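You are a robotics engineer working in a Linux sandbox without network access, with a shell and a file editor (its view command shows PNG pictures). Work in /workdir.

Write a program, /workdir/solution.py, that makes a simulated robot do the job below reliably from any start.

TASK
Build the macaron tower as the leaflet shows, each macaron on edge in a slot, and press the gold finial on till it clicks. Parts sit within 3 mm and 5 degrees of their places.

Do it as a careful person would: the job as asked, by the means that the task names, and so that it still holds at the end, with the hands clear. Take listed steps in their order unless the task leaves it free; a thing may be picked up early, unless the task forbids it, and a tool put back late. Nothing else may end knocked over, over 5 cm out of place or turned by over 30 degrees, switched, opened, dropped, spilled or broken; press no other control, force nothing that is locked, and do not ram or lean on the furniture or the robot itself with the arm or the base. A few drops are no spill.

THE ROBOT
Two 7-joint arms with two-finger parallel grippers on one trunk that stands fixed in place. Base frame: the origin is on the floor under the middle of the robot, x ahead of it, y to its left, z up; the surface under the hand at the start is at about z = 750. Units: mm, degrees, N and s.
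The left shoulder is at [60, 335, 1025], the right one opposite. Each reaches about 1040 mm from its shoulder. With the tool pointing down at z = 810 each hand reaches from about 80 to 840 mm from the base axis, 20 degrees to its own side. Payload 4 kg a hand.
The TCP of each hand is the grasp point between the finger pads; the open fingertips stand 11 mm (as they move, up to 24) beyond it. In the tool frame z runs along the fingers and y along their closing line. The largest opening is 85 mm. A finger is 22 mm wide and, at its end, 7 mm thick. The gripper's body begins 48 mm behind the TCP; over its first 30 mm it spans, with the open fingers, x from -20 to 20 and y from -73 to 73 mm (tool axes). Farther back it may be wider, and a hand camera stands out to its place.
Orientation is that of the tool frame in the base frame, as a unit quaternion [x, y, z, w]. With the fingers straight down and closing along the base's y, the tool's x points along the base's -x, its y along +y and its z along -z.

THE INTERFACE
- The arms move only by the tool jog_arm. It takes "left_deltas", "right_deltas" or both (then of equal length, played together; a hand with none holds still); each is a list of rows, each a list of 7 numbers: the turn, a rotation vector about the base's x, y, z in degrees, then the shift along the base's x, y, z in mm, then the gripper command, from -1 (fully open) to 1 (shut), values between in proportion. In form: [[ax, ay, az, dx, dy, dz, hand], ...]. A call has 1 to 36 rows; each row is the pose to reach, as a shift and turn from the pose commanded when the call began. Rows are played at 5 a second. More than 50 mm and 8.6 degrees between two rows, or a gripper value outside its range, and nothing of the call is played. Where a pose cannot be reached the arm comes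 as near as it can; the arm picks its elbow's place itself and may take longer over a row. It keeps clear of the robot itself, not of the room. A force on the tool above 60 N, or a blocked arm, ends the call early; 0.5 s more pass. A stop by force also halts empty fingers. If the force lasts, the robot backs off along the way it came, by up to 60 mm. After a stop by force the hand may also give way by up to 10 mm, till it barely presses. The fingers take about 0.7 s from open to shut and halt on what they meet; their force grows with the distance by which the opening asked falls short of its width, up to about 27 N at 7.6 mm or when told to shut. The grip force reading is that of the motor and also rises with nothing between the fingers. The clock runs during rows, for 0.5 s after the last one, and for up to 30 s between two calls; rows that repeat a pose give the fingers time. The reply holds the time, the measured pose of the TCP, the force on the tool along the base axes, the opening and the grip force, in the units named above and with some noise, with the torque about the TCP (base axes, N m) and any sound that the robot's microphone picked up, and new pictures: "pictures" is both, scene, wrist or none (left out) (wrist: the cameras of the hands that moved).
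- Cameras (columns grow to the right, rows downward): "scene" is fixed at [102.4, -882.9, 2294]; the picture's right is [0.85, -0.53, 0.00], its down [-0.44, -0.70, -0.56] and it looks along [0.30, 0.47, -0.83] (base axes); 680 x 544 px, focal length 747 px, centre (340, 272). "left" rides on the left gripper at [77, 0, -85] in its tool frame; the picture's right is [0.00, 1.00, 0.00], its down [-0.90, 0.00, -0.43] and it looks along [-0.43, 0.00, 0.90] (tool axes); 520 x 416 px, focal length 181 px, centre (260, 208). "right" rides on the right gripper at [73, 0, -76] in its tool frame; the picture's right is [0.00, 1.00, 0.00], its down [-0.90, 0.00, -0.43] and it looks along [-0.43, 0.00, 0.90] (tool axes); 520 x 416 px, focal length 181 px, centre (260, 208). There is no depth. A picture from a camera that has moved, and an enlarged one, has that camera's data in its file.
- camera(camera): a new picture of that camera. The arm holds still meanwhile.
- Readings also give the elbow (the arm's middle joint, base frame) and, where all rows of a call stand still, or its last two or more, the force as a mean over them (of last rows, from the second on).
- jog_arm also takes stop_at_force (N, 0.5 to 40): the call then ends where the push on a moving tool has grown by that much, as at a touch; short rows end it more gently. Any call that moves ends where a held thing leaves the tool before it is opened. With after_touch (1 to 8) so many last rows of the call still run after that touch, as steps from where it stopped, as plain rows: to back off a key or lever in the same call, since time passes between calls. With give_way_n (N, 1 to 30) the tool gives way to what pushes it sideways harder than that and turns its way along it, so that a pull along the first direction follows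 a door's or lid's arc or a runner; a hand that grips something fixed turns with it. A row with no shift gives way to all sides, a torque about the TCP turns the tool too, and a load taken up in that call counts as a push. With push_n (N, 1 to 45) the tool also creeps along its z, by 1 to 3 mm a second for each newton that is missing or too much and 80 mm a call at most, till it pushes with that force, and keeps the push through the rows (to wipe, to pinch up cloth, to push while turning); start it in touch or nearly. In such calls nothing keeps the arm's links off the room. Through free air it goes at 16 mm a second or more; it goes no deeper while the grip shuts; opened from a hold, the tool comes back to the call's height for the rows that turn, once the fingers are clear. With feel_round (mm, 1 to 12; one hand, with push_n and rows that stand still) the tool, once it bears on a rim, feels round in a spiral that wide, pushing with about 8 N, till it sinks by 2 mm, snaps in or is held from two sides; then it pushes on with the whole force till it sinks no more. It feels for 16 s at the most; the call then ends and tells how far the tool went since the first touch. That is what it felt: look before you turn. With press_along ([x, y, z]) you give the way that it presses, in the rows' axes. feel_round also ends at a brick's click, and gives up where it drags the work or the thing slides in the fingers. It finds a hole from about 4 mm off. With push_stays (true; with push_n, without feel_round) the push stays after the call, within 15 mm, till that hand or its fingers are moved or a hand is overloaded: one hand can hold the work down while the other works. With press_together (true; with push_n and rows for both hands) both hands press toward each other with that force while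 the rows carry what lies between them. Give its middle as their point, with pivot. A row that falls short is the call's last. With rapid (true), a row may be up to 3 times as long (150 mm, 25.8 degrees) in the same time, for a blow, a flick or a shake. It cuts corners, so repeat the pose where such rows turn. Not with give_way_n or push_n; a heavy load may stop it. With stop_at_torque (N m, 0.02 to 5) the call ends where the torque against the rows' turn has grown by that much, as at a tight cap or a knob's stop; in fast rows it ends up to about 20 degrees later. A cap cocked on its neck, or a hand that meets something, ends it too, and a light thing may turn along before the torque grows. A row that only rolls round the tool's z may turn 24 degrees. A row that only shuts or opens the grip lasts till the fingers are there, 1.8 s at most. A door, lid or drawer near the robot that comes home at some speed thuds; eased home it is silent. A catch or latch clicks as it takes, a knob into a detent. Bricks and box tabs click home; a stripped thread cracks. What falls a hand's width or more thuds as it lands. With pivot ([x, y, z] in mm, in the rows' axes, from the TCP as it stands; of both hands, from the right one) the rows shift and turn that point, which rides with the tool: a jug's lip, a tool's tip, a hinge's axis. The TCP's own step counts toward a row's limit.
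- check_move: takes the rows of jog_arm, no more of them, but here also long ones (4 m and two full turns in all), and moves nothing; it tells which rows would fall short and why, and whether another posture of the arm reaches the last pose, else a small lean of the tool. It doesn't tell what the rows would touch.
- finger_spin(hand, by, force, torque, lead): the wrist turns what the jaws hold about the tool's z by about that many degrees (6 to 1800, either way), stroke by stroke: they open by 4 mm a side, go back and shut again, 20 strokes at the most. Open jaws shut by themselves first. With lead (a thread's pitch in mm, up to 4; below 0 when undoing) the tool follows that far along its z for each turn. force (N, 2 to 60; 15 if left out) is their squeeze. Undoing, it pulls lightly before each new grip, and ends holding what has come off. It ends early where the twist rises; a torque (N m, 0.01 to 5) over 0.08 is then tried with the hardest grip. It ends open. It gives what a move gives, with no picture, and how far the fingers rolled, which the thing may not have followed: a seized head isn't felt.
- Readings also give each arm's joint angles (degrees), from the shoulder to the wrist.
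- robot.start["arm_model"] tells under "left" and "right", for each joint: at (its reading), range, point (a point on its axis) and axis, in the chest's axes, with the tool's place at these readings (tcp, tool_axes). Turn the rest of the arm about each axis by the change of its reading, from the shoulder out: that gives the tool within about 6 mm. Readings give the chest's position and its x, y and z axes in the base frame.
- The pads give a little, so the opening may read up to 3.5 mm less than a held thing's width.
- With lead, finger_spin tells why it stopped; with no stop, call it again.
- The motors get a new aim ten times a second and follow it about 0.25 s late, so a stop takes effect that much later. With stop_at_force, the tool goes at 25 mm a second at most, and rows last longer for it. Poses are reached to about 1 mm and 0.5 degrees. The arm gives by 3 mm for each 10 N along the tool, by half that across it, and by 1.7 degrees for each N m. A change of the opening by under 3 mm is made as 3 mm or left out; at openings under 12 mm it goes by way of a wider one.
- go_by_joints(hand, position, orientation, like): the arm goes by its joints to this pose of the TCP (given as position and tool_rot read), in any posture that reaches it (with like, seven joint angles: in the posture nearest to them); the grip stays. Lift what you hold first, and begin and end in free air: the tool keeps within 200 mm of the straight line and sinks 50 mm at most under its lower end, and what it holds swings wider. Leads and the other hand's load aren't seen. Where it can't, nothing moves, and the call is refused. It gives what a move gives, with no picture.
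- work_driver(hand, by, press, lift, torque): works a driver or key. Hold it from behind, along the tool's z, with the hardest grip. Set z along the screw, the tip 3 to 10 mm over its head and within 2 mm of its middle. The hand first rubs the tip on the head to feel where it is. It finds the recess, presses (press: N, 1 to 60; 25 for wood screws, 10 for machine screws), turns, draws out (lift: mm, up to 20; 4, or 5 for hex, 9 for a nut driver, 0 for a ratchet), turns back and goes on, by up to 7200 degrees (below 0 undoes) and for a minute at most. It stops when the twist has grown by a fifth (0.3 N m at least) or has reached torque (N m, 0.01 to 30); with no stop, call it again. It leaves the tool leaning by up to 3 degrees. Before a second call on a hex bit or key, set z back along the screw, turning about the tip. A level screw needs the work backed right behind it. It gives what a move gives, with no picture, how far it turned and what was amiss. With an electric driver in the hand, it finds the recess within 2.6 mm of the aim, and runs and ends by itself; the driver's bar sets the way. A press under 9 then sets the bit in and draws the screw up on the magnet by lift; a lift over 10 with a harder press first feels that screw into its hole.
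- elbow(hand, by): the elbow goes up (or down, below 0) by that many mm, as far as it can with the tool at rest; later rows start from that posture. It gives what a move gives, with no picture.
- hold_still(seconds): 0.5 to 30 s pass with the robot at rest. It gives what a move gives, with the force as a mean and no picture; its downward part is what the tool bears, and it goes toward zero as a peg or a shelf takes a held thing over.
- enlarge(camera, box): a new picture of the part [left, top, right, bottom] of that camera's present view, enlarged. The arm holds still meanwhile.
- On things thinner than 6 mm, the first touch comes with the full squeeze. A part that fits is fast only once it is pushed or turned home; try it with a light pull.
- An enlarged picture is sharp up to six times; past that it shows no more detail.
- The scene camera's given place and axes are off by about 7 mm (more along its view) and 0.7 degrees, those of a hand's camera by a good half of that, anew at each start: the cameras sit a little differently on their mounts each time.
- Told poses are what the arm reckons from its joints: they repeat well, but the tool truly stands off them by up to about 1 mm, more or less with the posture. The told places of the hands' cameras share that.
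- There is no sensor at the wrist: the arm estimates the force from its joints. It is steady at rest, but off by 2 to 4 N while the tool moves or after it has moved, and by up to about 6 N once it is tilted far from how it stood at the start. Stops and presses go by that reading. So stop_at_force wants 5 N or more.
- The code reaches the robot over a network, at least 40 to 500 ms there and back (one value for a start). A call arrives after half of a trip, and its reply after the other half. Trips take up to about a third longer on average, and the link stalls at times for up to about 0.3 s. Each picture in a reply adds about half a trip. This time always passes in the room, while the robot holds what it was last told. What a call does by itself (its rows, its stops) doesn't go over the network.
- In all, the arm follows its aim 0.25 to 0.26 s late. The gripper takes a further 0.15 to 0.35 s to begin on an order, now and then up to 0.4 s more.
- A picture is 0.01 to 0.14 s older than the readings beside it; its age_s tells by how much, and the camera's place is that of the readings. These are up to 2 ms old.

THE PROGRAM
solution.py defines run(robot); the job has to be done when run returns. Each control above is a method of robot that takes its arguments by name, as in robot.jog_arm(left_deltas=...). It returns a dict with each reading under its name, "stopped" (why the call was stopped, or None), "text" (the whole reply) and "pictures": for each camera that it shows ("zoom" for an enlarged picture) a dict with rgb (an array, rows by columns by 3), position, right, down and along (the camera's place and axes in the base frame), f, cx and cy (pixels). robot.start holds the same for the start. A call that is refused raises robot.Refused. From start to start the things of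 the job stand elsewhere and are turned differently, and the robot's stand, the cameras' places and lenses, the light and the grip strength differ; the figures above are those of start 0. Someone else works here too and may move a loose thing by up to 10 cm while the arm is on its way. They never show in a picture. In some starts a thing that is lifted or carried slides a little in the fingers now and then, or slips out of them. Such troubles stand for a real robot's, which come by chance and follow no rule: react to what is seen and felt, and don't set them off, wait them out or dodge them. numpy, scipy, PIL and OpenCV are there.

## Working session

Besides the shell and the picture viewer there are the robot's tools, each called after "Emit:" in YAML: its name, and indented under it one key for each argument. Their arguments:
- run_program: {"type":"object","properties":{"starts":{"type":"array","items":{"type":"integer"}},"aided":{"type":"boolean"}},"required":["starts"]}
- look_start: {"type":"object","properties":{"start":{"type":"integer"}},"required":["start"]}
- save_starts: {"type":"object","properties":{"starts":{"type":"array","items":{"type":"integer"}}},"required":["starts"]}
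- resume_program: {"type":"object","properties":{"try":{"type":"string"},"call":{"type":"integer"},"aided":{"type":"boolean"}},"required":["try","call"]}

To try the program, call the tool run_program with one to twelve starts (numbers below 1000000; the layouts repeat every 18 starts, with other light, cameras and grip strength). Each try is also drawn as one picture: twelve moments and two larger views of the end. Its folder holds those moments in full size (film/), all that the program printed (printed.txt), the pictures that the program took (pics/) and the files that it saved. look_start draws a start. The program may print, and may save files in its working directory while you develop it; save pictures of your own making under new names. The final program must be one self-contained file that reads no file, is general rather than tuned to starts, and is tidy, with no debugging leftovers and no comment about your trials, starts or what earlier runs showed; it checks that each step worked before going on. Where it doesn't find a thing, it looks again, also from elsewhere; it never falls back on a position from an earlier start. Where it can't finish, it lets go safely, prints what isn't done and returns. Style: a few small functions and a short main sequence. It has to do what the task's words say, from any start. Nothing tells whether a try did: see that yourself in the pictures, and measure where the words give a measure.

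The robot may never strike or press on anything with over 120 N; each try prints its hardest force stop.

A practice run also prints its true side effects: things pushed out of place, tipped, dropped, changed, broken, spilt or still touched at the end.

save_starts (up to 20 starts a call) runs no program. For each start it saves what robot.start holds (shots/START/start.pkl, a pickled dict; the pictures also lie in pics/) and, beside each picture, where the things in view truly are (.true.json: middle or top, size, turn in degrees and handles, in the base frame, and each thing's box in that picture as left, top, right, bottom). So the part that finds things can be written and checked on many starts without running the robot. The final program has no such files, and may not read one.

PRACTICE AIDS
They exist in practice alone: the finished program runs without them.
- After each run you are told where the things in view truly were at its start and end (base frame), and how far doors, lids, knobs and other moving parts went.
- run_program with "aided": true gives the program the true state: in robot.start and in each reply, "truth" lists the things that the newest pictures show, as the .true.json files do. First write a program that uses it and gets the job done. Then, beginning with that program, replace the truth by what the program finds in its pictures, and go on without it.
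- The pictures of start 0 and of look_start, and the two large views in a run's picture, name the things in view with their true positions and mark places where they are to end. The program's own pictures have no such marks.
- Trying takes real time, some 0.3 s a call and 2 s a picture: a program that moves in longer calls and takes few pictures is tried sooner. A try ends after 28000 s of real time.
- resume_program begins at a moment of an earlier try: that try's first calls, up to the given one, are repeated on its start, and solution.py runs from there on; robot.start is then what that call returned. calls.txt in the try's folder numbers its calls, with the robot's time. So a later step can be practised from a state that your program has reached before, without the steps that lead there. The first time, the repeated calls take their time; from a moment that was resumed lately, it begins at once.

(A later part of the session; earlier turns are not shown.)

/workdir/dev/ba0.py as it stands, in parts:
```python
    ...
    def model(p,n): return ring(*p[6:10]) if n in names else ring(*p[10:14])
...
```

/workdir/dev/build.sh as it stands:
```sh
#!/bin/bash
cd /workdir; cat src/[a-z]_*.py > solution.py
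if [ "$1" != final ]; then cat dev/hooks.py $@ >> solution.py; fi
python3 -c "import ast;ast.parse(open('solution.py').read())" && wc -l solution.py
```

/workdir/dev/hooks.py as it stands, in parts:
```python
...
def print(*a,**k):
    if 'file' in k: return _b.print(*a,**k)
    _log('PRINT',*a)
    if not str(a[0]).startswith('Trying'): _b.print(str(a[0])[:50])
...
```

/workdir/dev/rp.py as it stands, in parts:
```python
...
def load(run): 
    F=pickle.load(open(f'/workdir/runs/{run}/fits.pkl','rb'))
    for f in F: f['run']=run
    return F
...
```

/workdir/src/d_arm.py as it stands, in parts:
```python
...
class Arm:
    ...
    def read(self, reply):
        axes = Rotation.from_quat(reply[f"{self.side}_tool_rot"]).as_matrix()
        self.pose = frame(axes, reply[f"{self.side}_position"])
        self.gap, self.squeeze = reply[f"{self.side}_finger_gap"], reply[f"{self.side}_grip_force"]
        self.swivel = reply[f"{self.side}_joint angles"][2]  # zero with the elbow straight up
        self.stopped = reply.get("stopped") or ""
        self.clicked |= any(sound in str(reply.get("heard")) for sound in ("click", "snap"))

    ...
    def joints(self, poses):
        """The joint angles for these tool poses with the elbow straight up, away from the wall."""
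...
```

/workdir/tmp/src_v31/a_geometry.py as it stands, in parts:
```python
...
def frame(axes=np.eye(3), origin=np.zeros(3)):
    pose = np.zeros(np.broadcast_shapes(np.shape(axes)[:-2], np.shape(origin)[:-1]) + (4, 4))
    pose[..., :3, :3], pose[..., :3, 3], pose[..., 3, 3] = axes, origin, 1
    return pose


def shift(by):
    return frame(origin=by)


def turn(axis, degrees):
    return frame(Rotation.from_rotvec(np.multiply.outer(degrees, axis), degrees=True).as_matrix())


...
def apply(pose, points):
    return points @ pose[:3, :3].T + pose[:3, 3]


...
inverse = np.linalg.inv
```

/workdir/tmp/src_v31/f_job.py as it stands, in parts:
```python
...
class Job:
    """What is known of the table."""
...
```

View /workdir/tmp/mont.png

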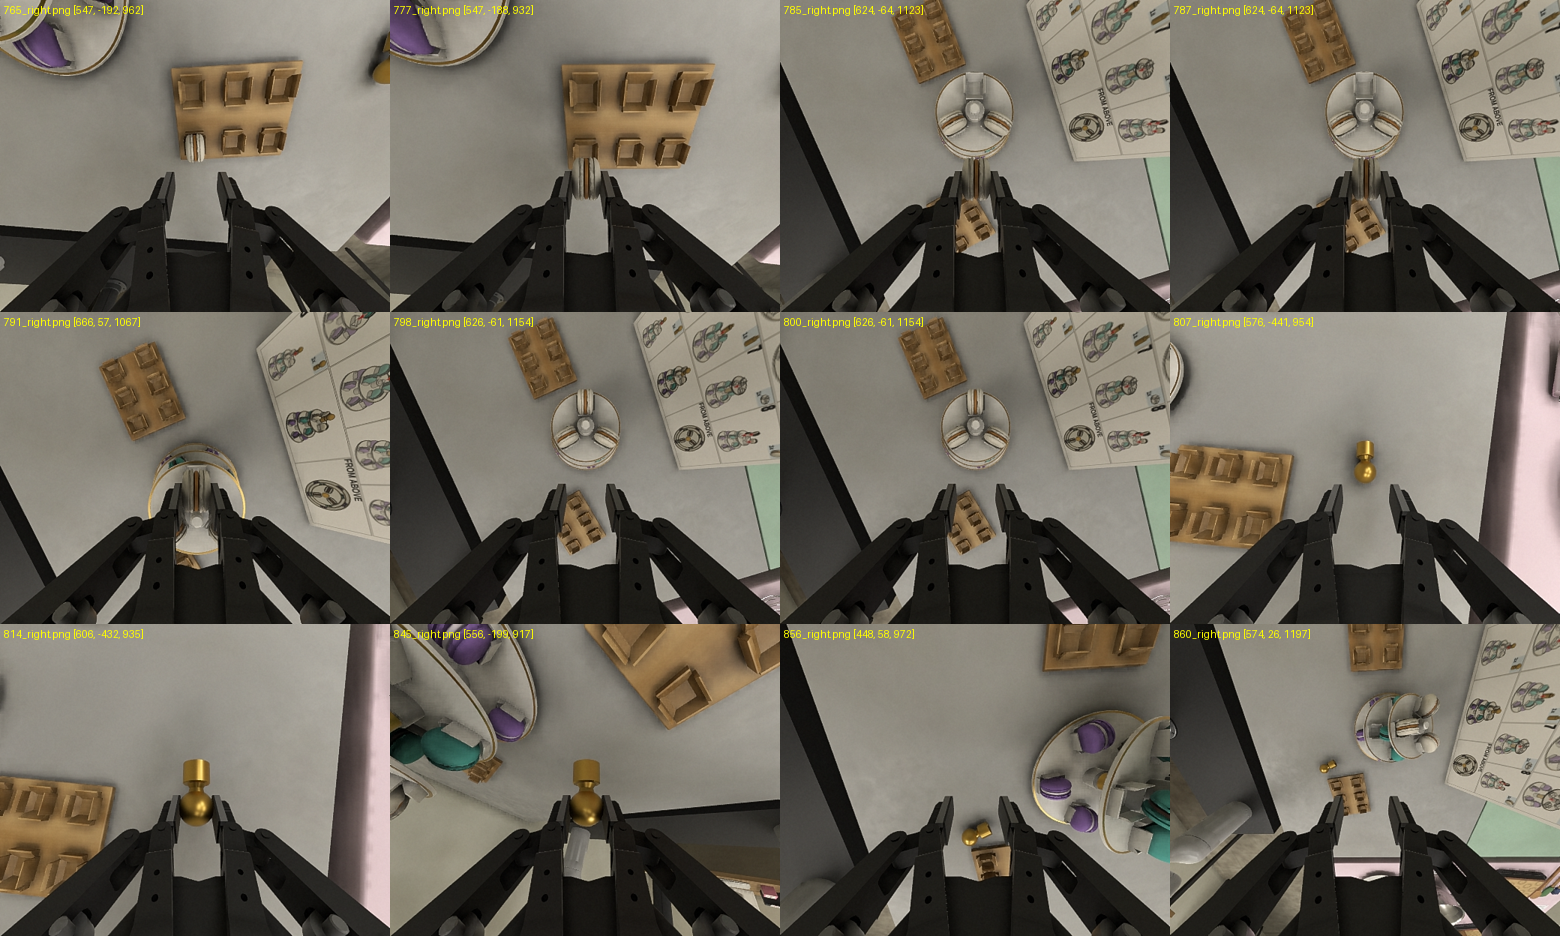

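```bash
cd /workdir && cat dev/hooks.py dev/resume.py dev/state.py | head -150; cat dev/rp.py | head -60
```

```text
# ======== practice hooks ========
import sys as _sys, time as _time, pickle as _pickle, traceback as _tb, os as _os
np.set_printoptions(suppress=True,precision=1,linewidth=220)
_S={'n':0,'t':0,'truth':[],'robot':None,'fits':[],'pic':None}
def _log(*a):
    with open('log.txt','a') as f: print(f"{_S['t']:.0f}s #{_S['n']}",*a,file=f)
def _true(kind,p):
    T=[t for t in _S['truth'] if kind.name in t['name']]
    return min(T,key=lambda t:np.linalg.norm(np.array(t['centre'])-p)) if T else None
def _mid(kind,pose):
    z={'base':9.4,'large tier':14.4,'small tier':14.4,'column':26.5,'finial':29}.get(kind.name,0); return apply(pose,z*Z)
def _cmp(kind,pose):
    p=_mid(kind,pose); t=_true(kind,p); ax=pose[:3,2]
    s=f"{kind.name} {p} tilt {np.degrees(np.arccos(min(1,ax[2]))):.1f} az {np.degrees(np.arctan2(ax[1],ax[0])):.0f}"+(f" yaw {np.degrees(np.arctan2(pose[1,0],pose[0,0])):.1f}" if kind.slots else '')
    if t:
        s+=f" | err {p-t['centre']} tyaw {t['yaw']} ttilt {t['tilt']}"
        if kind.slots: m=360/len(kind.slots); s+=f" dyaw {(np.degrees(np.arctan2(pose[1,0],pose[0,0]))-t['yaw']+90+m/2)%m-m/2:.1f}"
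    return s
class _Robot:
    def __init__(s,r): s._r=r; s.start=r.start; s.Refused=r.Refused
    def __getattr__(s,name):
        def call(**k):
            _S['n']+=1
            try: r=getattr(s._r,name)(**k)
            except s.Refused as e: _log('REFUSED',name,e,{a:np.round(b) for a,b in k.items() if a in('position','like')}); raise
            _S['t']=r.get('t',_S['t'])
            if name in('camera','enlarge'):
                if name=='camera': _S['truth']=list(r.get('truth',[]))
                else: _S['truth']=_S['truth']+list(r.get('truth',[]))
            else:
                side=k.get('hand') or ('left' if 'left_deltas' in k else 'right')
                if name=='hold_still': return r
                extra={a:v for a,v in r.items() if not a.startswith(('left','right','chest')) and a not in('t','text','truth','pictures','stopped')}
                _log('   ',name[:3],side[0],np.array(r[side+'_position']),'F',r[side+'_wrist_force'],'gap',r[side+'_finger_gap'],r[side+'_grip_force'],'q',np.round(r[side+'_joint angles']).astype(int),'elb',int(r[side+'_elbow'][1]),k.get('stop_at_force',''),r['stopped'] or '',extra or '',[l for l in r['text'].split('\n') if any(w in l for w in('click','thud','sound','crack'))] or '')
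            return r
        return call
_view=Arm.view
def _view2(self,picture,masked=True):
    v=_view(self,picture,masked); v.src=dict(picture={k:x for k,x in picture.items() if k!='rgb'},eye=self.eye,grey=self.grey,tool=self.pose,gap=self.gap,side=self.side,n=_S['n'],held=self.held and (self.held.kind.name,self.held.pose),masked=masked); return v
Arm.view=_view2
_look=Arm.look
def _look2(self):
    v=_look(self); _S['fits'].append(dict(who='wide',caller=_sys._getframe(1).f_code.co_name,truth=list(_S['truth']),**v.src)); return v
Arm.look=_look2
_fit=fit
def fit(views,kind,pose,spreads,axes=np.eye(4)):
    view=views[0]; out=_fit(views,kind,pose,spreads,axes); who=_sys._getframe(1).f_code.co_name
    if who not in('best_fit','<listcomp>'):
        d=offset(inverse(axes)@pose@shift(kind.grip*Z),inverse(axes)@out[0]@shift(kind.grip*Z))
        _log('FIT',who,f'{out[1]:.2f}',len(match(view,kind,out[0],2)[0]),'d',d,_cmp(kind,out[0]))
        _S['fits'].append(dict(who=who,kind=kind.name,guess=pose,pose=out[0],share=out[1],spreads=spreads,axes=axes,true=_true(kind,_mid(kind,out[0])),**view.src))
    return out
_best_fit=best_fit
def best_fit(views,guesses,spreads):
    view=views[0]; part,share=_best_fit(views,guesses,spreads); _log('SEAT' if _sys._getframe(1).f_code.co_name=='check_seat' else 'SEE' if len(views)==1 else 'SEE2',f'{share:.2f}',len(match(view,part.kind,part.pose,2)[0]),_cmp(part.kind,part.pose))
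    _S['fits'].append(dict(who='see',kind=part.kind.name,guess=guesses[0].pose,pose=part.pose,share=share,spreads=spreads,axes=np.eye(4),true=_true(part.kind,_mid(part.kind,part.pose)),**view.src)); return part,share
def _wrap(name,show):
    f=globals()[name]
    def g(*a,**k):
        t=_time.process_time(); r=f(*a,**k); _log(name.upper(),show(r,*a),f'cpu {_time.process_time()-t:.1f}'); return r
    globals()[name]=g
def _tool(T): return f"lean {np.degrees(np.arccos(min(1,-T[2,2]))):.0f} camz {T[2,0]:.2f} head {np.degrees(np.arctan2(T[1,0],T[0,0])):.0f}"
_wrap('choose',lambda p,job,kind,seats:f"{kind.name} {p.arm.side} cost {p.cost:.2f} seat {p.seat is not None} mid {p.grasp[2,3]:.0f} at {p.part.grip_point()} {_tool(p.part.pose@p.grasp)} width {p.width} depth {finger_tip(p.width)-(inverse(p.grasp)@np.r_[0,0,kind.grip,1])[2]:.1f}")
_wrap('plan_delivery',lambda i,arm,goals,relief:None if i is None else _tool(goals[i]@inverse(arm.held.pose)))
_wrap('plan_carry',lambda r,arm,pose,relief,c:f"{arm.held.kind.name[:6]} from {arm.pose[2,3]:.0f} "+f"{arm.pose[:2,3]} in {(r[0]-arm.pose)[:2,3]} "+(f"low {r[1][2,3]:.0f} {r[2][2,3]:.0f} stops {len(r)-1} turn {np.linalg.norm(offset(r[1],r[2])[3:]):.0f}" if len(r)>1 else 'HIGH')+f' safe {c:.0f}')
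_wrap('calibrate',lambda b,job,arm:f"{offset(np.eye(4),arm.eye)} {_cmp(BASE,b.pose)}")
_wrap('survey',lambda r,job:f"missing {[k.name for k in set(LEAFLET) if job.missing(k)]}")
_wrap('lower',lambda r,arm,tool,*a:f"short {r:.1f} off {offset(tool,arm.pose)}")
_solve=solve
def solve(errors,guess,spreads,tol):
    r=_solve(errors,guess,spreads,tol)
    if len(guess)==9 and tol==1: e=abs(errors(r)); _log('CALFIT',np.mean(e<1.5).round(2),np.mean(e<.5).round(2),len(e))
    return r
_init=Trouble.__init__
def _tinit(self,*a): _log('TROUBLE',*a); _init(self,*a)
Trouble.__init__=_tinit
_run=run
def run(robot):
    r=_Robot(robot)
    try: _run(r)
    except Exception: _log(_tb.format_exc()); _b.print('CRASH',_tb.format_exc()[-120:])
    finally: _pickle.dump(_S['fits'],open('fits.pkl','wb'))
import builtins as _b
def print(*a,**k):
    if 'file' in k: return _b.print(*a,**k)
    _log('PRINT',*a)
    if not str(a[0]).startswith('Trying'): _b.print(str(a[0])[:50])
_ms=Arm.mean_squeeze
def _ms2(self):
    r=_ms(self); _log('MEAN',round(r,2),_sys._getframe(1).f_code.co_name); return r
Arm.mean_squeeze=_ms2

# ======== resume (practice only) ========
_run0=_run
def _run(robot):
    S=_pickle.load(open('/workdir/tmp/states.pkl','rb')); name,s=min(S.items(),key=lambda kv:abs(kv[1]['t']-robot.start['t'])); _log('RESUME',name,s['t'],robot.start['t'])
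    robot.start.setdefault('arm_model',s['model']); K={k.name:k for k in LEAFLET}
    job=Job(robot)
    for a in job.arms: a.eye,a.grey=s['eyes'][a.side]; a.opening=a.gap
    job.tower=[Part(BASE,min(s['base']@look_alikes(BASE),key=lambda p:p[0,0]))]; job.taken=[Part(K[k],p) for k,p in s['taken']]
    for k in LEAFLET[1:s['level']]: job.tower.append(Part(k,job.top_plate().pose@free_seats(job,k)[0]))
    for attempt in range(4):
        try:
            start_afresh(job); next_step(job); _b.print('STEP OK after',attempt); break
        except (Trouble,job.refusal) as e: _b.print(str(e)[:60])
    empty_hands(job)
    for a in job.arms: job.park(a)
"""state for resuming an aided hook run after its last drop: python3 dev/state.py 062_start8 ..."""
import sys; RUNS=sys.argv[1:]; sys.argv=sys.argv[:1]
exec(open('/workdir/dev/rp.py').read())
import re
P='/workdir/tmp/states.pkl'; S=pickle.load(open(P,'rb')) if os.path.exists(P) else {}
for run in RUNS:
    run,_,which=run.partition(':')
    F=load(run); L=open(f'/workdir/runs/{run}/log.txt').read().split('\n')
    i=[i for i,l in enumerate(L) if 'slipped' in l and 'TROUBLE' in l][int(which or -1)]
    if not which: i=max(i,[j for j,l in enumerate(L) if 'TROUBLE' in l and 'out of' not in l.replace('out of the fingers','')][-1]) 
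    first=next((j for j,l in enumerate(L) if j>i and 'TROUBLE' in l),i); i=max(j for j,l in enumerate(L[:first]) if 'CHOOSE' in l or j==i) if not which else i
    t,n=map(int,re.match(r'(\d+)s #(\d+)',L[first if not which else i]).groups())
    calls=[l.split() for l in open(f'/workdir/runs/{run}/calls.txt') if l.split() and l.split()[0].isdigit()]
    c=max(int(c[0]) for c in calls if float(c[1])<=t+.5); F=[f for f in F if f['n']<=n]
    placed=[l.split()[4] for l in L[:first] if ' SEAT ' in l and float(l.split()[3])>.7]
    level=17 if 'white' in ' '.join(L[:first]).split('CHOOSE',1)[1].split('SEAT',1)[1] and any(' CHOOSE white' in l for l in L[:first]) else 12 if any(' CHOOSE teal' in l for l in L[:first]) else 6
    picks=[np.array(re.search(r' at \[([^\]]*)\]',l).group(1).split(),float) for l in L[:first] if ' CHOOSE ' in l and 'macaron' in l]
    taken=[]
    for p in picks:
        g=[f for f in F if f['who']=='see' and 'macaron' in f['kind'] and np.linalg.norm(f['pose'][:3,3]-p)<5]
        if g: taken.append((g[-1]['kind'],g[-1]['pose']))
    base=[f for f in F if f['who'] in('see','check_tower') and f['kind']=='base' and f['share']>.6][-1]['pose']
    s=int(run.split('start')[1]); st=pickle.load(open(f'/workdir/shots/{s%18}/start.pkl','rb'))
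    S[run]=dict(t=float(calls[[int(k[0]) for k in calls].index(c)][1]),eyes={f['side']:(f['eye'],f['grey']) for f in F},level=level,taken=taken,base=base,model=st['arm_model'])
    print(run,'call',c,'t',S[run]['t'],'level',level,len(taken))
pickle.dump(S,open(P,'wb'))
exec(open('/workdir/dev/t1.py').read())
from PIL import Image
KINDS={k.name:k for k in LEAFLET}
def load(run): 
    F=pickle.load(open(f'/workdir/runs/{run}/fits.pkl','rb'))
    for f in F: f['run']=run
    return F
def hidden(f):
    h=[apply(f['tool'],box(*s)) for s in hand_boxes(f['gap'],f['gap'])[:6]]+[apply(f['tool'],box((-40,24),(-45,45),(-75,-45)))]
    if f['held'] and f['masked']: h+=[apply(f['tool']@f['held'][1],b) for b in KINDS[f['held'][0]].solids]
    return h
IDX={}
def key(c): return tuple(np.r_[c['position'],c['cx'],c['cy'],c['f']])
def mk(f):
    import json
    if f['run'] not in IDX: IDX[f['run']]={key(json.load(open(j))):j[:-4]+'png' for j in glob.glob(f"/workdir/runs/{f['run']}/pics/*.json") if 'scene' not in j and 'true' not in j}
    K=min(IDX[f['run']],key=lambda k:np.abs(np.array(k)-key(f['picture'])).sum())
    rgb=np.array(Image.open(IDX[f['run']][K]).convert('RGB'))
    return View(dict(f['picture'],rgb=rgb),f['eye'],f['grey'],hidden(f)),rgb
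def show(fs,cols=3,scale=1,refit=False,maps=None):
    ims=[]
    for f in fs:
        v,rgb=mk(f); k=KINDS[f['kind']]; T,s=fit([v],k,f['guess'],f['spreads'],f['axes']) if refit else (f['pose'],f['share'])
        ims.append(draw(v,k,T,rgb,f"{f['run'][4:]} #{f['n']} {f['who']} {s:.2f}"))
        if maps: ims.append(np.dstack([np.uint8(np.clip(v.maps[k.colour],0,1)*255)]*3))
    savegrid(ims,cols,scale=scale)
if __name__=='__main__' and len(sys.argv)>2:
    F=load(sys.argv[1]); show([f for f in F if f['who']!='wide' and str(f['n']) in sys.argv[2].split(',')],int(sys.argv[3]) if len(sys.argv)>3 else 3,maps=len(sys.argv)>4)
```

```bash
cd /workdir && cat dev/t1.py | head -40; cat dev/mock.py | head -80; for n in 807 814 845 856; do python3 -c "
import json;j=json.load(open('runs/073_start918/pics/${n}_right.json'));print({k:v for k,v in j.items() if k in('position','right','down','along','t','age_s')})"; done
```

```text
import sys,pickle,glob
import numpy as np, cv2
for f in sorted(glob.glob('/workdir/src/[a-c]_*.py')): exec(compile(open(f).read(),f,'exec'))
np.set_printoptions(suppress=True,precision=2,linewidth=200)
def draw(view,kind,pose,rgb,label='',size=None):
    im=np.ascontiguousarray(rgb.copy()); im[view.maps['clear']<.5]//=np.array([1,2,2],np.uint8); im[view.maps['clear']<.5]+=np.array([0,0,40],np.uint8)
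    m=match(view,kind,pose,2); uv=view.project(apply(pose,m[0])); e=np.zeros(len(uv)); e[m[3]]=misses(view,pose,m)
    for p,h,x in zip(uv,m[3],e): cv2.circle(im,(int((p[0]-.5)*16),int((p[1]-.5)*16)),20,(255,0,0) if not h else (0,255,0) if abs(x)<.8 else (0,0,255),-1,cv2.LINE_AA,4)
    cv2.putText(im,label,(3,14),0,.5,(255,255,0),1); return im
import os
if os.path.exists("/workdir/tmp/a.png"): os.remove("/workdir/tmp/a.png")
def savegrid(ims,cols,fn='/workdir/tmp/a.png',scale=1):
    h=max(i.shape[0] for i in ims); w=max(i.shape[1] for i in ims)
    W=np.zeros((h*((len(ims)+cols-1)//cols),w*cols,3),np.uint8)
    for k,i in enumerate(ims): W[h*(k//cols):h*(k//cols)+i.shape[0],w*(k%cols):w*(k%cols)+i.shape[1]]=i
    cv2.imwrite(fn,cv2.resize(W,None,fx=scale,fy=scale,interpolation=cv2.INTER_AREA)[...,::-1])
"""flow test: python3 dev/mock.py starts... ; uses solution.py (with hooks)"""
import sys,os,glob,json,pickle
import numpy as np
os.makedirs('/workdir/tmp/mock',exist_ok=True); os.chdir('/workdir/tmp/mock')
G={}; exec(compile(open('/workdir/solution.py').read(),'solution.py','exec'),G); globals().update({k:v for k,v in G.items() if not k.startswith('__') and k!='print'})
def layout(s):
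    T={}
    for fn in glob.glob(f'/workdir/shots/{s}/**/*.true.json',recursive=True):
        J=json.load(open(fn)); J=J if isinstance(J,list) else J['things']
        for t in J: T[t['name'],tuple(t.get('centre',t.get('middle')))]=t
    return list(T.values())
KN={'tower base':BASE,'large tier':LARGE,'small tier':SMALL,'tower column':COLUMN,'tower finial':FINIAL,'purple macaron':PURPLE,'teal macaron':TEAL,'white macaron':WHITE}
class Rb:
    class Refused(Exception): pass
    def __init__(s,n):
        s.start=pickle.load(open(f'/workdir/shots/{n}/start.pkl','rb')); s.r={k:v for k,v in s.start.items() if k not in('pictures','arm_model')}; s.r['stopped']=None; s.r['truth']=layout(n)
        s.cam={}
        for side in('left','right'):
            p=s.start['pictures'][side]; s.cam[side]=inverse(s.pose(side))@frame(np.c_[p['right'],p['down'],p['along']],p['position'])
    def pose(s,side): return frame(Rotation.from_quat(s.r[side+'_tool_rot']).as_matrix(),s.r[side+'_position'])
    def put(s,side,T): s.r[side+'_position']=list(T[:3,3]); s.r[side+'_tool_rot']=list(Rotation.from_matrix(T[:3,:3]).as_quat())
    def go_by_joints(s,hand,position,orientation,like): s.put(hand,frame(Rotation.from_quat(orientation).as_matrix(),position)); return dict(s.r)
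    def jog_arm(s,left_deltas=None,right_deltas=None,**k):
        side='left' if left_deltas else 'right'; rows=np.array(left_deltas or right_deltas); assert len(rows)<=36 and abs(rows[:,6]).max()<=1
        d=np.diff(np.r_[np.zeros((1,7)),rows],axis=0); assert np.linalg.norm(d[:,:3],axis=1).max()<8.6 and np.linalg.norm(d[:,3:6],axis=1).max()<50
        row=rows[-1]; T=nudged(s.pose(side),np.r_[row[3:6],row[:3]]); o=(1-row[6])*42.5
        if o==0 and k.get('stop_at_force')==8: T[2,3]+=9
        s.put(side,T)
        w={6:15,17:26,22:31,25.3:26,39.3:40,49:58,44:53}.get(round(o,1)); s.r[side+'_finger_gap']=w or o; s.r[side+'_grip_force']=6 if w else 0
        return dict(s.r,**({'heard':'snap'} if k.get('push_n') else {}))
    def pic(s,side):
        T=s.pose(side)@s.cam[side]; return dict(s.start['pictures'][side],position=T[:3,3],right=T[:3,0],down=T[:3,1],along=T[:3,2])
    def camera(s,camera): return dict(s.r,pictures={camera:s.pic(camera)})
    def enlarge(s,camera,box): assert 0<=box[0]<box[2]<=520 and 0<=box[1]<box[3]<=416,box; return dict(s.r,pictures={'zoom':s.pic(camera)})
    def elbow(s,hand,by): return dict(s.r)
    def hold_still(s,seconds): return dict(s.r)
for n in map(int,sys.argv[1:]):
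    if os.path.exists('log.txt'): os.remove('log.txt')
    parts=[];racks=[]
    for t in layout(n):
        k=KN.get(t['name']); c=np.array(t['centre'],float)
        if k is BASE: base=Part(BASE,min(resting(BASE,BASE.stances[0],c,t['yaw']-90)@look_alikes(BASE),key=lambda p:p[0,0]))
        elif k in MACARONS: parts.append(Part(k,resting(k,(90,30),c,t['yaw']+90))); racks.append(apply(shift(c*[1,1,0]+760*Z)@turn(Z,t['yaw']),box((-38,38),(-32,32),(0,0))))
        elif k: parts.append(Part(k,resting(k,k.stances[0],c,t['yaw']-90)))
    if n==13: parts=[p for p in parts if p.kind is not FINIAL]+[Part(FINIAL,resting(FINIAL,FINIAL.stances[1],np.array([886,-363]),-88))]
    for k in (WHITE,FINIAL):
        while sum(p.kind is k for p in parts)<LEAFLET.count(k):
            spot=next(Relief([base]+parts,racks,[]).free_spots(60)); parts.append(Part(k,resting(k,k.stances[1],spot,n*50.)))
    def cal(job,arm): arm.grey=np.ones(3,np.float32); return base
    def stock(job,arm,a): job.loose=parts; job.racks=racks
    G['calibrate']=cal; G['take_stock']=stock; G['_fit']=lambda v,k,p,s,a=None:(p,.9)
    G['run'](Rb(n)); L=open('log.txt').read()
    print(n,'calls',G['_S']['n'],'picks',L.count('CHOOSE'),'troubles',L.count('TROUBLE'),L[L.find('Traceback'):][-600:] if 'Traceback' in L else ''); G['_S']['n']=0; G['_S']['fits']=[]
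{'position': [576.5, -440.6, 954.3], 'right': [0.2745, -0.9616, 0.0041], 'down': [-0.9464, -0.2709, -0.1761], 'along': [0.1705, 0.0445, -0.9844], 'age_s': 0.02}
{'position': [605.8, -432.0, 935.4], 'right': [0.2749, -0.9615, 0.0006], 'down': [-0.9447, -0.2703, -0.1855], 'along': [0.1785, 0.0504, -0.9827], 'age_s': 0.035}
{'position': [555.7, -198.9, 917.3], 'right': [-0.6525, -0.7241, -0.2236], 'down': [-0.5458, 0.2444, 0.8015], 'along': [-0.5256, 0.6451, -0.5547], 'age_s': 0.027}
{'position': [447.7, 58.2, 972.2], 'right': [1.0, -0.0013, -0.0007], 'down': [-0.0009, -0.9379, 0.3468], 'along': [-0.0011, -0.3468, -0.9379], 'age_s': 0.022}
```

```bash
cd /workdir && cat > tmp/c918.py <<'E'
import json,pickle,glob
G={}; exec(compile(''.join(open(f).read() for f in sorted(glob.glob('/workdir/src/[a-z]_*.py'))),'s','exec'),G); globals().update({k:v for k,v in G.items() if not k.startswith('__')})
np.set_printoptions(suppress=True,precision=1,linewidth=200)
class R: pass
r=R(); r.start=pickle.load(open('/workdir/shots/0/start.pkl','rb')); r.Refused=Exception
job=Job(r); arm=job.arms[1]
p=r.start['pictures']['right']; cam=inverse(arm.pose)@frame(np.c_[p['right'],p['down'],p['along']],p['position'])
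def tool(n):
    p=json.load(open(f'/workdir/runs/073_start918/pics/{n}_right.json')); A=np.c_[p['right'],p['down'],p['along']]; A=Rotation.from_matrix(A).as_matrix(); return frame(A,p['position'])@inverse(cam)
def chain(arm,T):
    q=arm.joints(T); pts=[]; P=np.eye(4)
    for point,axis,by in zip(arm.model['point'],arm.model['axis'],q-arm.model['at']):
        pts.append(apply(P,np.array(point))+arm.chest); P=P@shift(point)@turn(axis,by)@shift(-np.array(point))
    return np.array(pts)
if __name__=='__main__':
  print(arm.links)
  for n in 807,814,845,856:
    T=tool(n); c=chain(arm,T); print(n,'tcp',T[:3,3],'z',T[:3,2]*100,'q',arm.joints(T),'wrist',c[5],'elbow',c[3])
E
python3 tmp/c918.py
```

```text
[420.9 314.4 309.5]
807 tcp [ 563.1 -445.8  849. ] z [ 56.2  15.8 -81.2] q [-26.6  32.4   0.  120.6 -92.3  23.1 129.3] wrist [ 389.6 -493.8 1100.4] elbow [ 259.  -435.5 1380.4]
814 tcp [ 593.3 -436.6  829.9] z [ 56.8  16.3 -80.6] q [-23.7  36.8   0.  117.1 -98.2  22.4 132.6] wrist [ 417.7 -486.1 1079.6] elbow [ 288.5 -436.3 1361.9]
845 tcp [ 484.1 -126.3  887.1] z [-23.8  47.7 -84.6] q [  6.4  38.6   0.   92.1 -33.3  65.7 -26.6] wrist [ 557.6 -272.9 1149. ] elbow [ 321.4 -306.  1353.9]
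856 tcp [448.5  -7.5 888.6] z [ -0.1   9.2 -99.6] q [37.1 33.1  0.  91.9 -5.4 51.9 56. ] wrist [ 448.1  -35.1 1196.8] elbow [ 246.7 -195.6 1377.4]
```

```bash
cd /workdir && dev/build.sh
```

```text
1371 solution.py
```

Emit:
run_program:
  starts: [918,915,916,900]
  aided: true

```text
start 918: the program ran to its end; ended at 1038 s after 839 calls; force stops 0; side effects: none; picture: runs/074_start918/film.png
truly, at the start (base frame, mm): tower base middle [640.0, -13.0, 773.0], turned -80.0 degrees; tower column middle [435.0, 233.0, 776.0], turned -134.0 degrees; large tier middle [768.0, 252.0, 768.0], turned -90.0 degrees; tower column middle [521.0, -397.0, 776.0], turned -154.0 degrees; small tier middle [753.0, -338.0, 768.0], turned -76.0 degrees; purple macaron middle [559.0, 274.0, 780.0], turned 3.0 degrees; purple macaron middle [483.0, -258.0, 780.0], turned 11.0 degrees; purple macaron middle [639.0, 162.0, 780.0], turned 3.0 degrees; purple macaron middle [545.0, -187.0, 780.0], turned 11.0 degrees; purple macaron middle [565.0, 158.0, 780.0], turned 3.0 degrees; teal macaron middle [556.0, -244.0, 780.0], turned 11.0 degrees; teal macaron middle [562.0, 216.0, 780.0], turned 3.0 degrees; teal macaron middle [633.0, 278.0, 780.0], turned 3.0 degrees; teal macaron middle [494.0, -315.0, 780.0], turned 11.0 degrees; white macaron middle [473.0, -201.0, 780.0], turned 11.0 degrees; white macaron middle [636.0, 220.0, 780.0], turned 3.0 degrees
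truly, at the end (base frame, mm): tower base middle [640.0, -13.0, 773.0], turned -80.0 degrees; tower column middle [668.0, -7.0, 876.0], turned -78.0 degrees; large tier middle [652.0, -10.0, 845.0], turned -108.0 degrees; small tier middle [685.0, -6.0, 903.0], turned -130.0 degrees; purple macaron middle [571.0, -25.0, 784.0], turned 10.0 degrees; purple macaron middle [607.0, 49.0, 784.0], turned -63.0 degrees; purple macaron middle [629.0, -82.0, 784.0], turned 81.0 degrees; purple macaron middle [701.0, -44.0, 784.0], turned -26.0 degrees; teal macaron middle [704.0, -28.0, 834.0], turned -18.0 degrees; teal macaron middle [671.0, 40.0, 840.0], turned -108.0 degrees; teal macaron middle [612.0, 13.0, 868.0], turned -17.0 degrees; teal macaron middle [639.0, -59.0, 861.0], turned 72.0 degrees; white macaron middle [722.0, 5.0, 886.0], turned 15.0 degrees; white macaron middle [681.0, -43.0, 914.0], turned -101.0 degrees; white macaron middle [664.0, 23.0, 920.0], turned -48.0 degrees; tower finial middle [450.0, -103.0, 765.0], turned -155.0 degrees
Stopped: the tower is not where it was. Not done:

start 915: the program ran to its end; ended at 1211 s after 1005 calls; force stops 0; side effects: none; picture: runs/074_start915/film.png
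truly, at the start (base frame, mm): tower base middle [604.0, -4.0, 773.0], turned -89.0 degrees; tower column middle [627.0, 381.0, 776.0], turned 87.0 degrees; large tier middle [779.0, 303.0, 768.0], turned -4.0 degrees; tower column middle [679.0, -404.0, 776.0], turned 68.0 degrees; small tier middle [823.0, -389.0, 768.0], turned -87.0 degrees; purple macaron middle [518.0, 301.0, 780.0], turned -11.0 degrees; purple macaron middle [495.0, -233.0, 780.0], turned -4.0 degrees; purple macaron middle [569.0, 173.0, 780.0], turned -11.0 degrees; purple macaron middle [573.0, -181.0, 780.0], turned -4.0 degrees; purple macaron middle [497.0, 187.0, 780.0], turned -11.0 degrees; teal macaron middle [569.0, -239.0, 780.0], turned -4.0 degrees; teal macaron middle [507.0, 244.0, 780.0], turned -11.0 degrees; teal macaron middle [591.0, 287.0, 780.0], turned -11.0 degrees; teal macaron middle [491.0, -291.0, 780.0], turned -4.0 degrees; white macaron middle [499.0, -175.0, 780.0], turned -4.0 degrees; white macaron middle [580.0, 230.0, 780.0], turned -11.0 degrees
truly, at the end (base frame, mm): tower base middle [604.0, -4.0, 773.0], turned -89.0 degrees; tower column middle [604.0, -4.0, 874.0], turned 24.0 degrees; large tier middle [604.0, -5.0, 842.0], turned -90.0 degrees; small tier middle [605.0, -5.0, 906.0], turned -90.0 degrees; purple macaron middle [582.0, 63.0, 784.0], turned -72.0 degrees; purple macaron middle [582.0, -71.0, 784.0], turned 72.0 degrees; purple macaron middle [533.0, -4.0, 784.0], turned 1.0 degrees; purple macaron middle [662.0, 38.0, 784.0], turned 37.0 degrees; purple macaron middle [662.0, -46.0, 784.0], turned -36.0 degrees; teal macaron middle [659.0, -5.0, 848.0], turned 0.0 degrees; teal macaron middle [605.0, 48.0, 848.0], turned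 -90.0 degrees; teal macaron middle [551.0, -3.0, 848.0], turned 0.0 degrees; teal macaron middle [604.0, -59.0, 848.0], turned 89.0 degrees; white macaron middle [566.0, -6.0, 912.0], turned 1.0 degrees; white macaron middle [626.0, -40.0, 912.0], turned -60.0 degrees; white macaron middle [625.0, 31.0, 912.0], turned 60.0 degrees
The tower is built.

start 916: the program ran to its end; ended at 964 s after 876 calls; force stops 0; side effects: none; picture: runs/074_start916/film.png
truly, at the start (base frame, mm): tower base middle [634.0, 98.0, 773.0], turned -179.0 degrees; tower column middle [549.0, 517.0, 776.0], turned -121.0 degrees; large tier middle [796.0, 486.0, 768.0], turned 113.0 degrees; tower column middle [554.0, -343.0, 776.0], turned -42.0 degrees; small tier middle [787.0, -286.0, 768.0], turned -176.0 degrees; purple macaron middle [504.0, 390.0, 780.0], turned 2.0 degrees; purple macaron middle [577.0, -154.0, 780.0], turned -12.0 degrees; purple macaron middle [583.0, 277.0, 780.0], turned 2.0 degrees; purple macaron middle [661.0, -113.0, 780.0], turned -12.0 degrees; purple macaron middle [509.0, 274.0, 780.0], turned 2.0 degrees; teal macaron middle [649.0, -169.0, 780.0], turned -12.0 degrees; teal macaron middle [507.0, 332.0, 780.0], turned 2.0 degrees; teal macaron middle [578.0, 393.0, 780.0], turned 2.0 degrees; teal macaron middle [565.0, -211.0, 780.0], turned -12.0 degrees; white macaron middle [588.0, -98.0, 780.0], turned -12.0 degrees; white macaron middle [581.0, 335.0, 780.0], turned 2.0 degrees
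truly, at the end (base frame, mm): tower base middle [634.0, 98.0, 773.0], turned -179.0 degrees; large tier middle [635.0, 98.0, 842.0], turned 72.0 degrees; small tier middle [635.0, 99.0, 906.0], turned -107.0 degrees; purple macaron middle [568.0, 120.0, 784.0], turned -18.0 degrees; purple macaron middle [594.0, 43.0, 784.0], turned 55.0 degrees; purple macaron middle [634.0, 168.0, 784.0], turned -89.0 degrees; teal macaron middle [651.0, 149.0, 848.0], turned 72.0 degrees; teal macaron middle [584.0, 114.0, 848.0], turned -18.0 degrees; teal macaron middle [617.0, 45.0, 848.0], turned 72.0 degrees; white macaron middle [597.0, 110.0, 912.0], turned -16.0 degrees; white macaron middle [645.0, 58.0, 912.0], turned -78.0 degrees; white macaron middle [663.0, 125.0, 912.0], turned 43.0 degrees; tower finial middle [635.0, 99.0, 941.0], turned 140.0 degrees; macaron rack middle [544.0, 333.0, 763.0], turned -88.0 degrees
The tower is built.

start 900: the program ran to its end; ended at 1192 s after 870 calls; force stops 0; side effects: none; picture: runs/074_start900/film.png
truly, at the start (base frame, mm): tower base middle [640.0, -13.0, 773.0], turned -80.0 degrees; tower column middle [435.0, 233.0, 776.0], turned -134.0 degrees; large tier middle [768.0, 252.0, 768.0], turned -90.0 degrees; tower column middle [521.0, -397.0, 776.0], turned -154.0 degrees; small tier middle [753.0, -338.0, 768.0], turned -76.0 degrees; purple macaron middle [559.0, 274.0, 780.0], turned 3.0 degrees; purple macaron middle [483.0, -258.0, 780.0], turned 11.0 degrees; purple macaron middle [639.0, 162.0, 780.0], turned 3.0 degrees; purple macaron middle [545.0, -187.0, 780.0], turned 11.0 degrees; purple macaron middle [565.0, 158.0, 780.0], turned 3.0 degrees; teal macaron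 middle [556.0, -244.0, 780.0], turned 11.0 degrees; teal macaron middle [562.0, 216.0, 780.0], turned 3.0 degrees; teal macaron middle [633.0, 278.0, 780.0], turned 3.0 degrees; teal macaron middle [494.0, -315.0, 780.0], turned 11.0 degrees; white macaron middle [473.0, -201.0, 780.0], turned 11.0 degrees; white macaron middle [636.0, 220.0, 780.0], turned 3.0 degrees
truly, at the end (base frame, mm): tower base middle [640.0, -13.0, 773.0], turned -80.0 degrees; tower column middle [668.0, -4.0, 876.0], turned -56.0 degrees; large tier middle [652.0, -9.0, 846.0], turned -84.0 degrees; tower column middle [643.0, -12.0, 812.0], turned -117.0 degrees; small tier middle [689.0, 1.0, 905.0], turned -102.0 degrees; purple macaron middle [703.0, -45.0, 784.0], turned -26.0 degrees; purple macaron middle [570.0, -25.0, 784.0], turned 10.0 degrees; purple macaron middle [629.0, -83.0, 784.0], turned 82.0 degrees; purple macaron middle [607.0, 50.0, 784.0], turned -62.0 degrees; teal macaron middle [705.0, -5.0, 831.0], turned 6.0 degrees; teal macaron middle [605.0, -13.0, 870.0], turned 4.0 degrees; teal macaron middle [649.0, 44.0, 846.0], turned -84.0 degrees; teal macaron middle [660.0, -61.0, 854.0], turned 96.0 degrees; white macaron middle [716.0, 26.0, 883.0], turned 38.0 degrees; white macaron middle [703.0, -37.0, 908.0], turned -59.0 degrees; white macaron middle [667.0, 17.0, 931.0], turned -28.0 degrees
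Stopped: the tower is not where it was. Not done:
```

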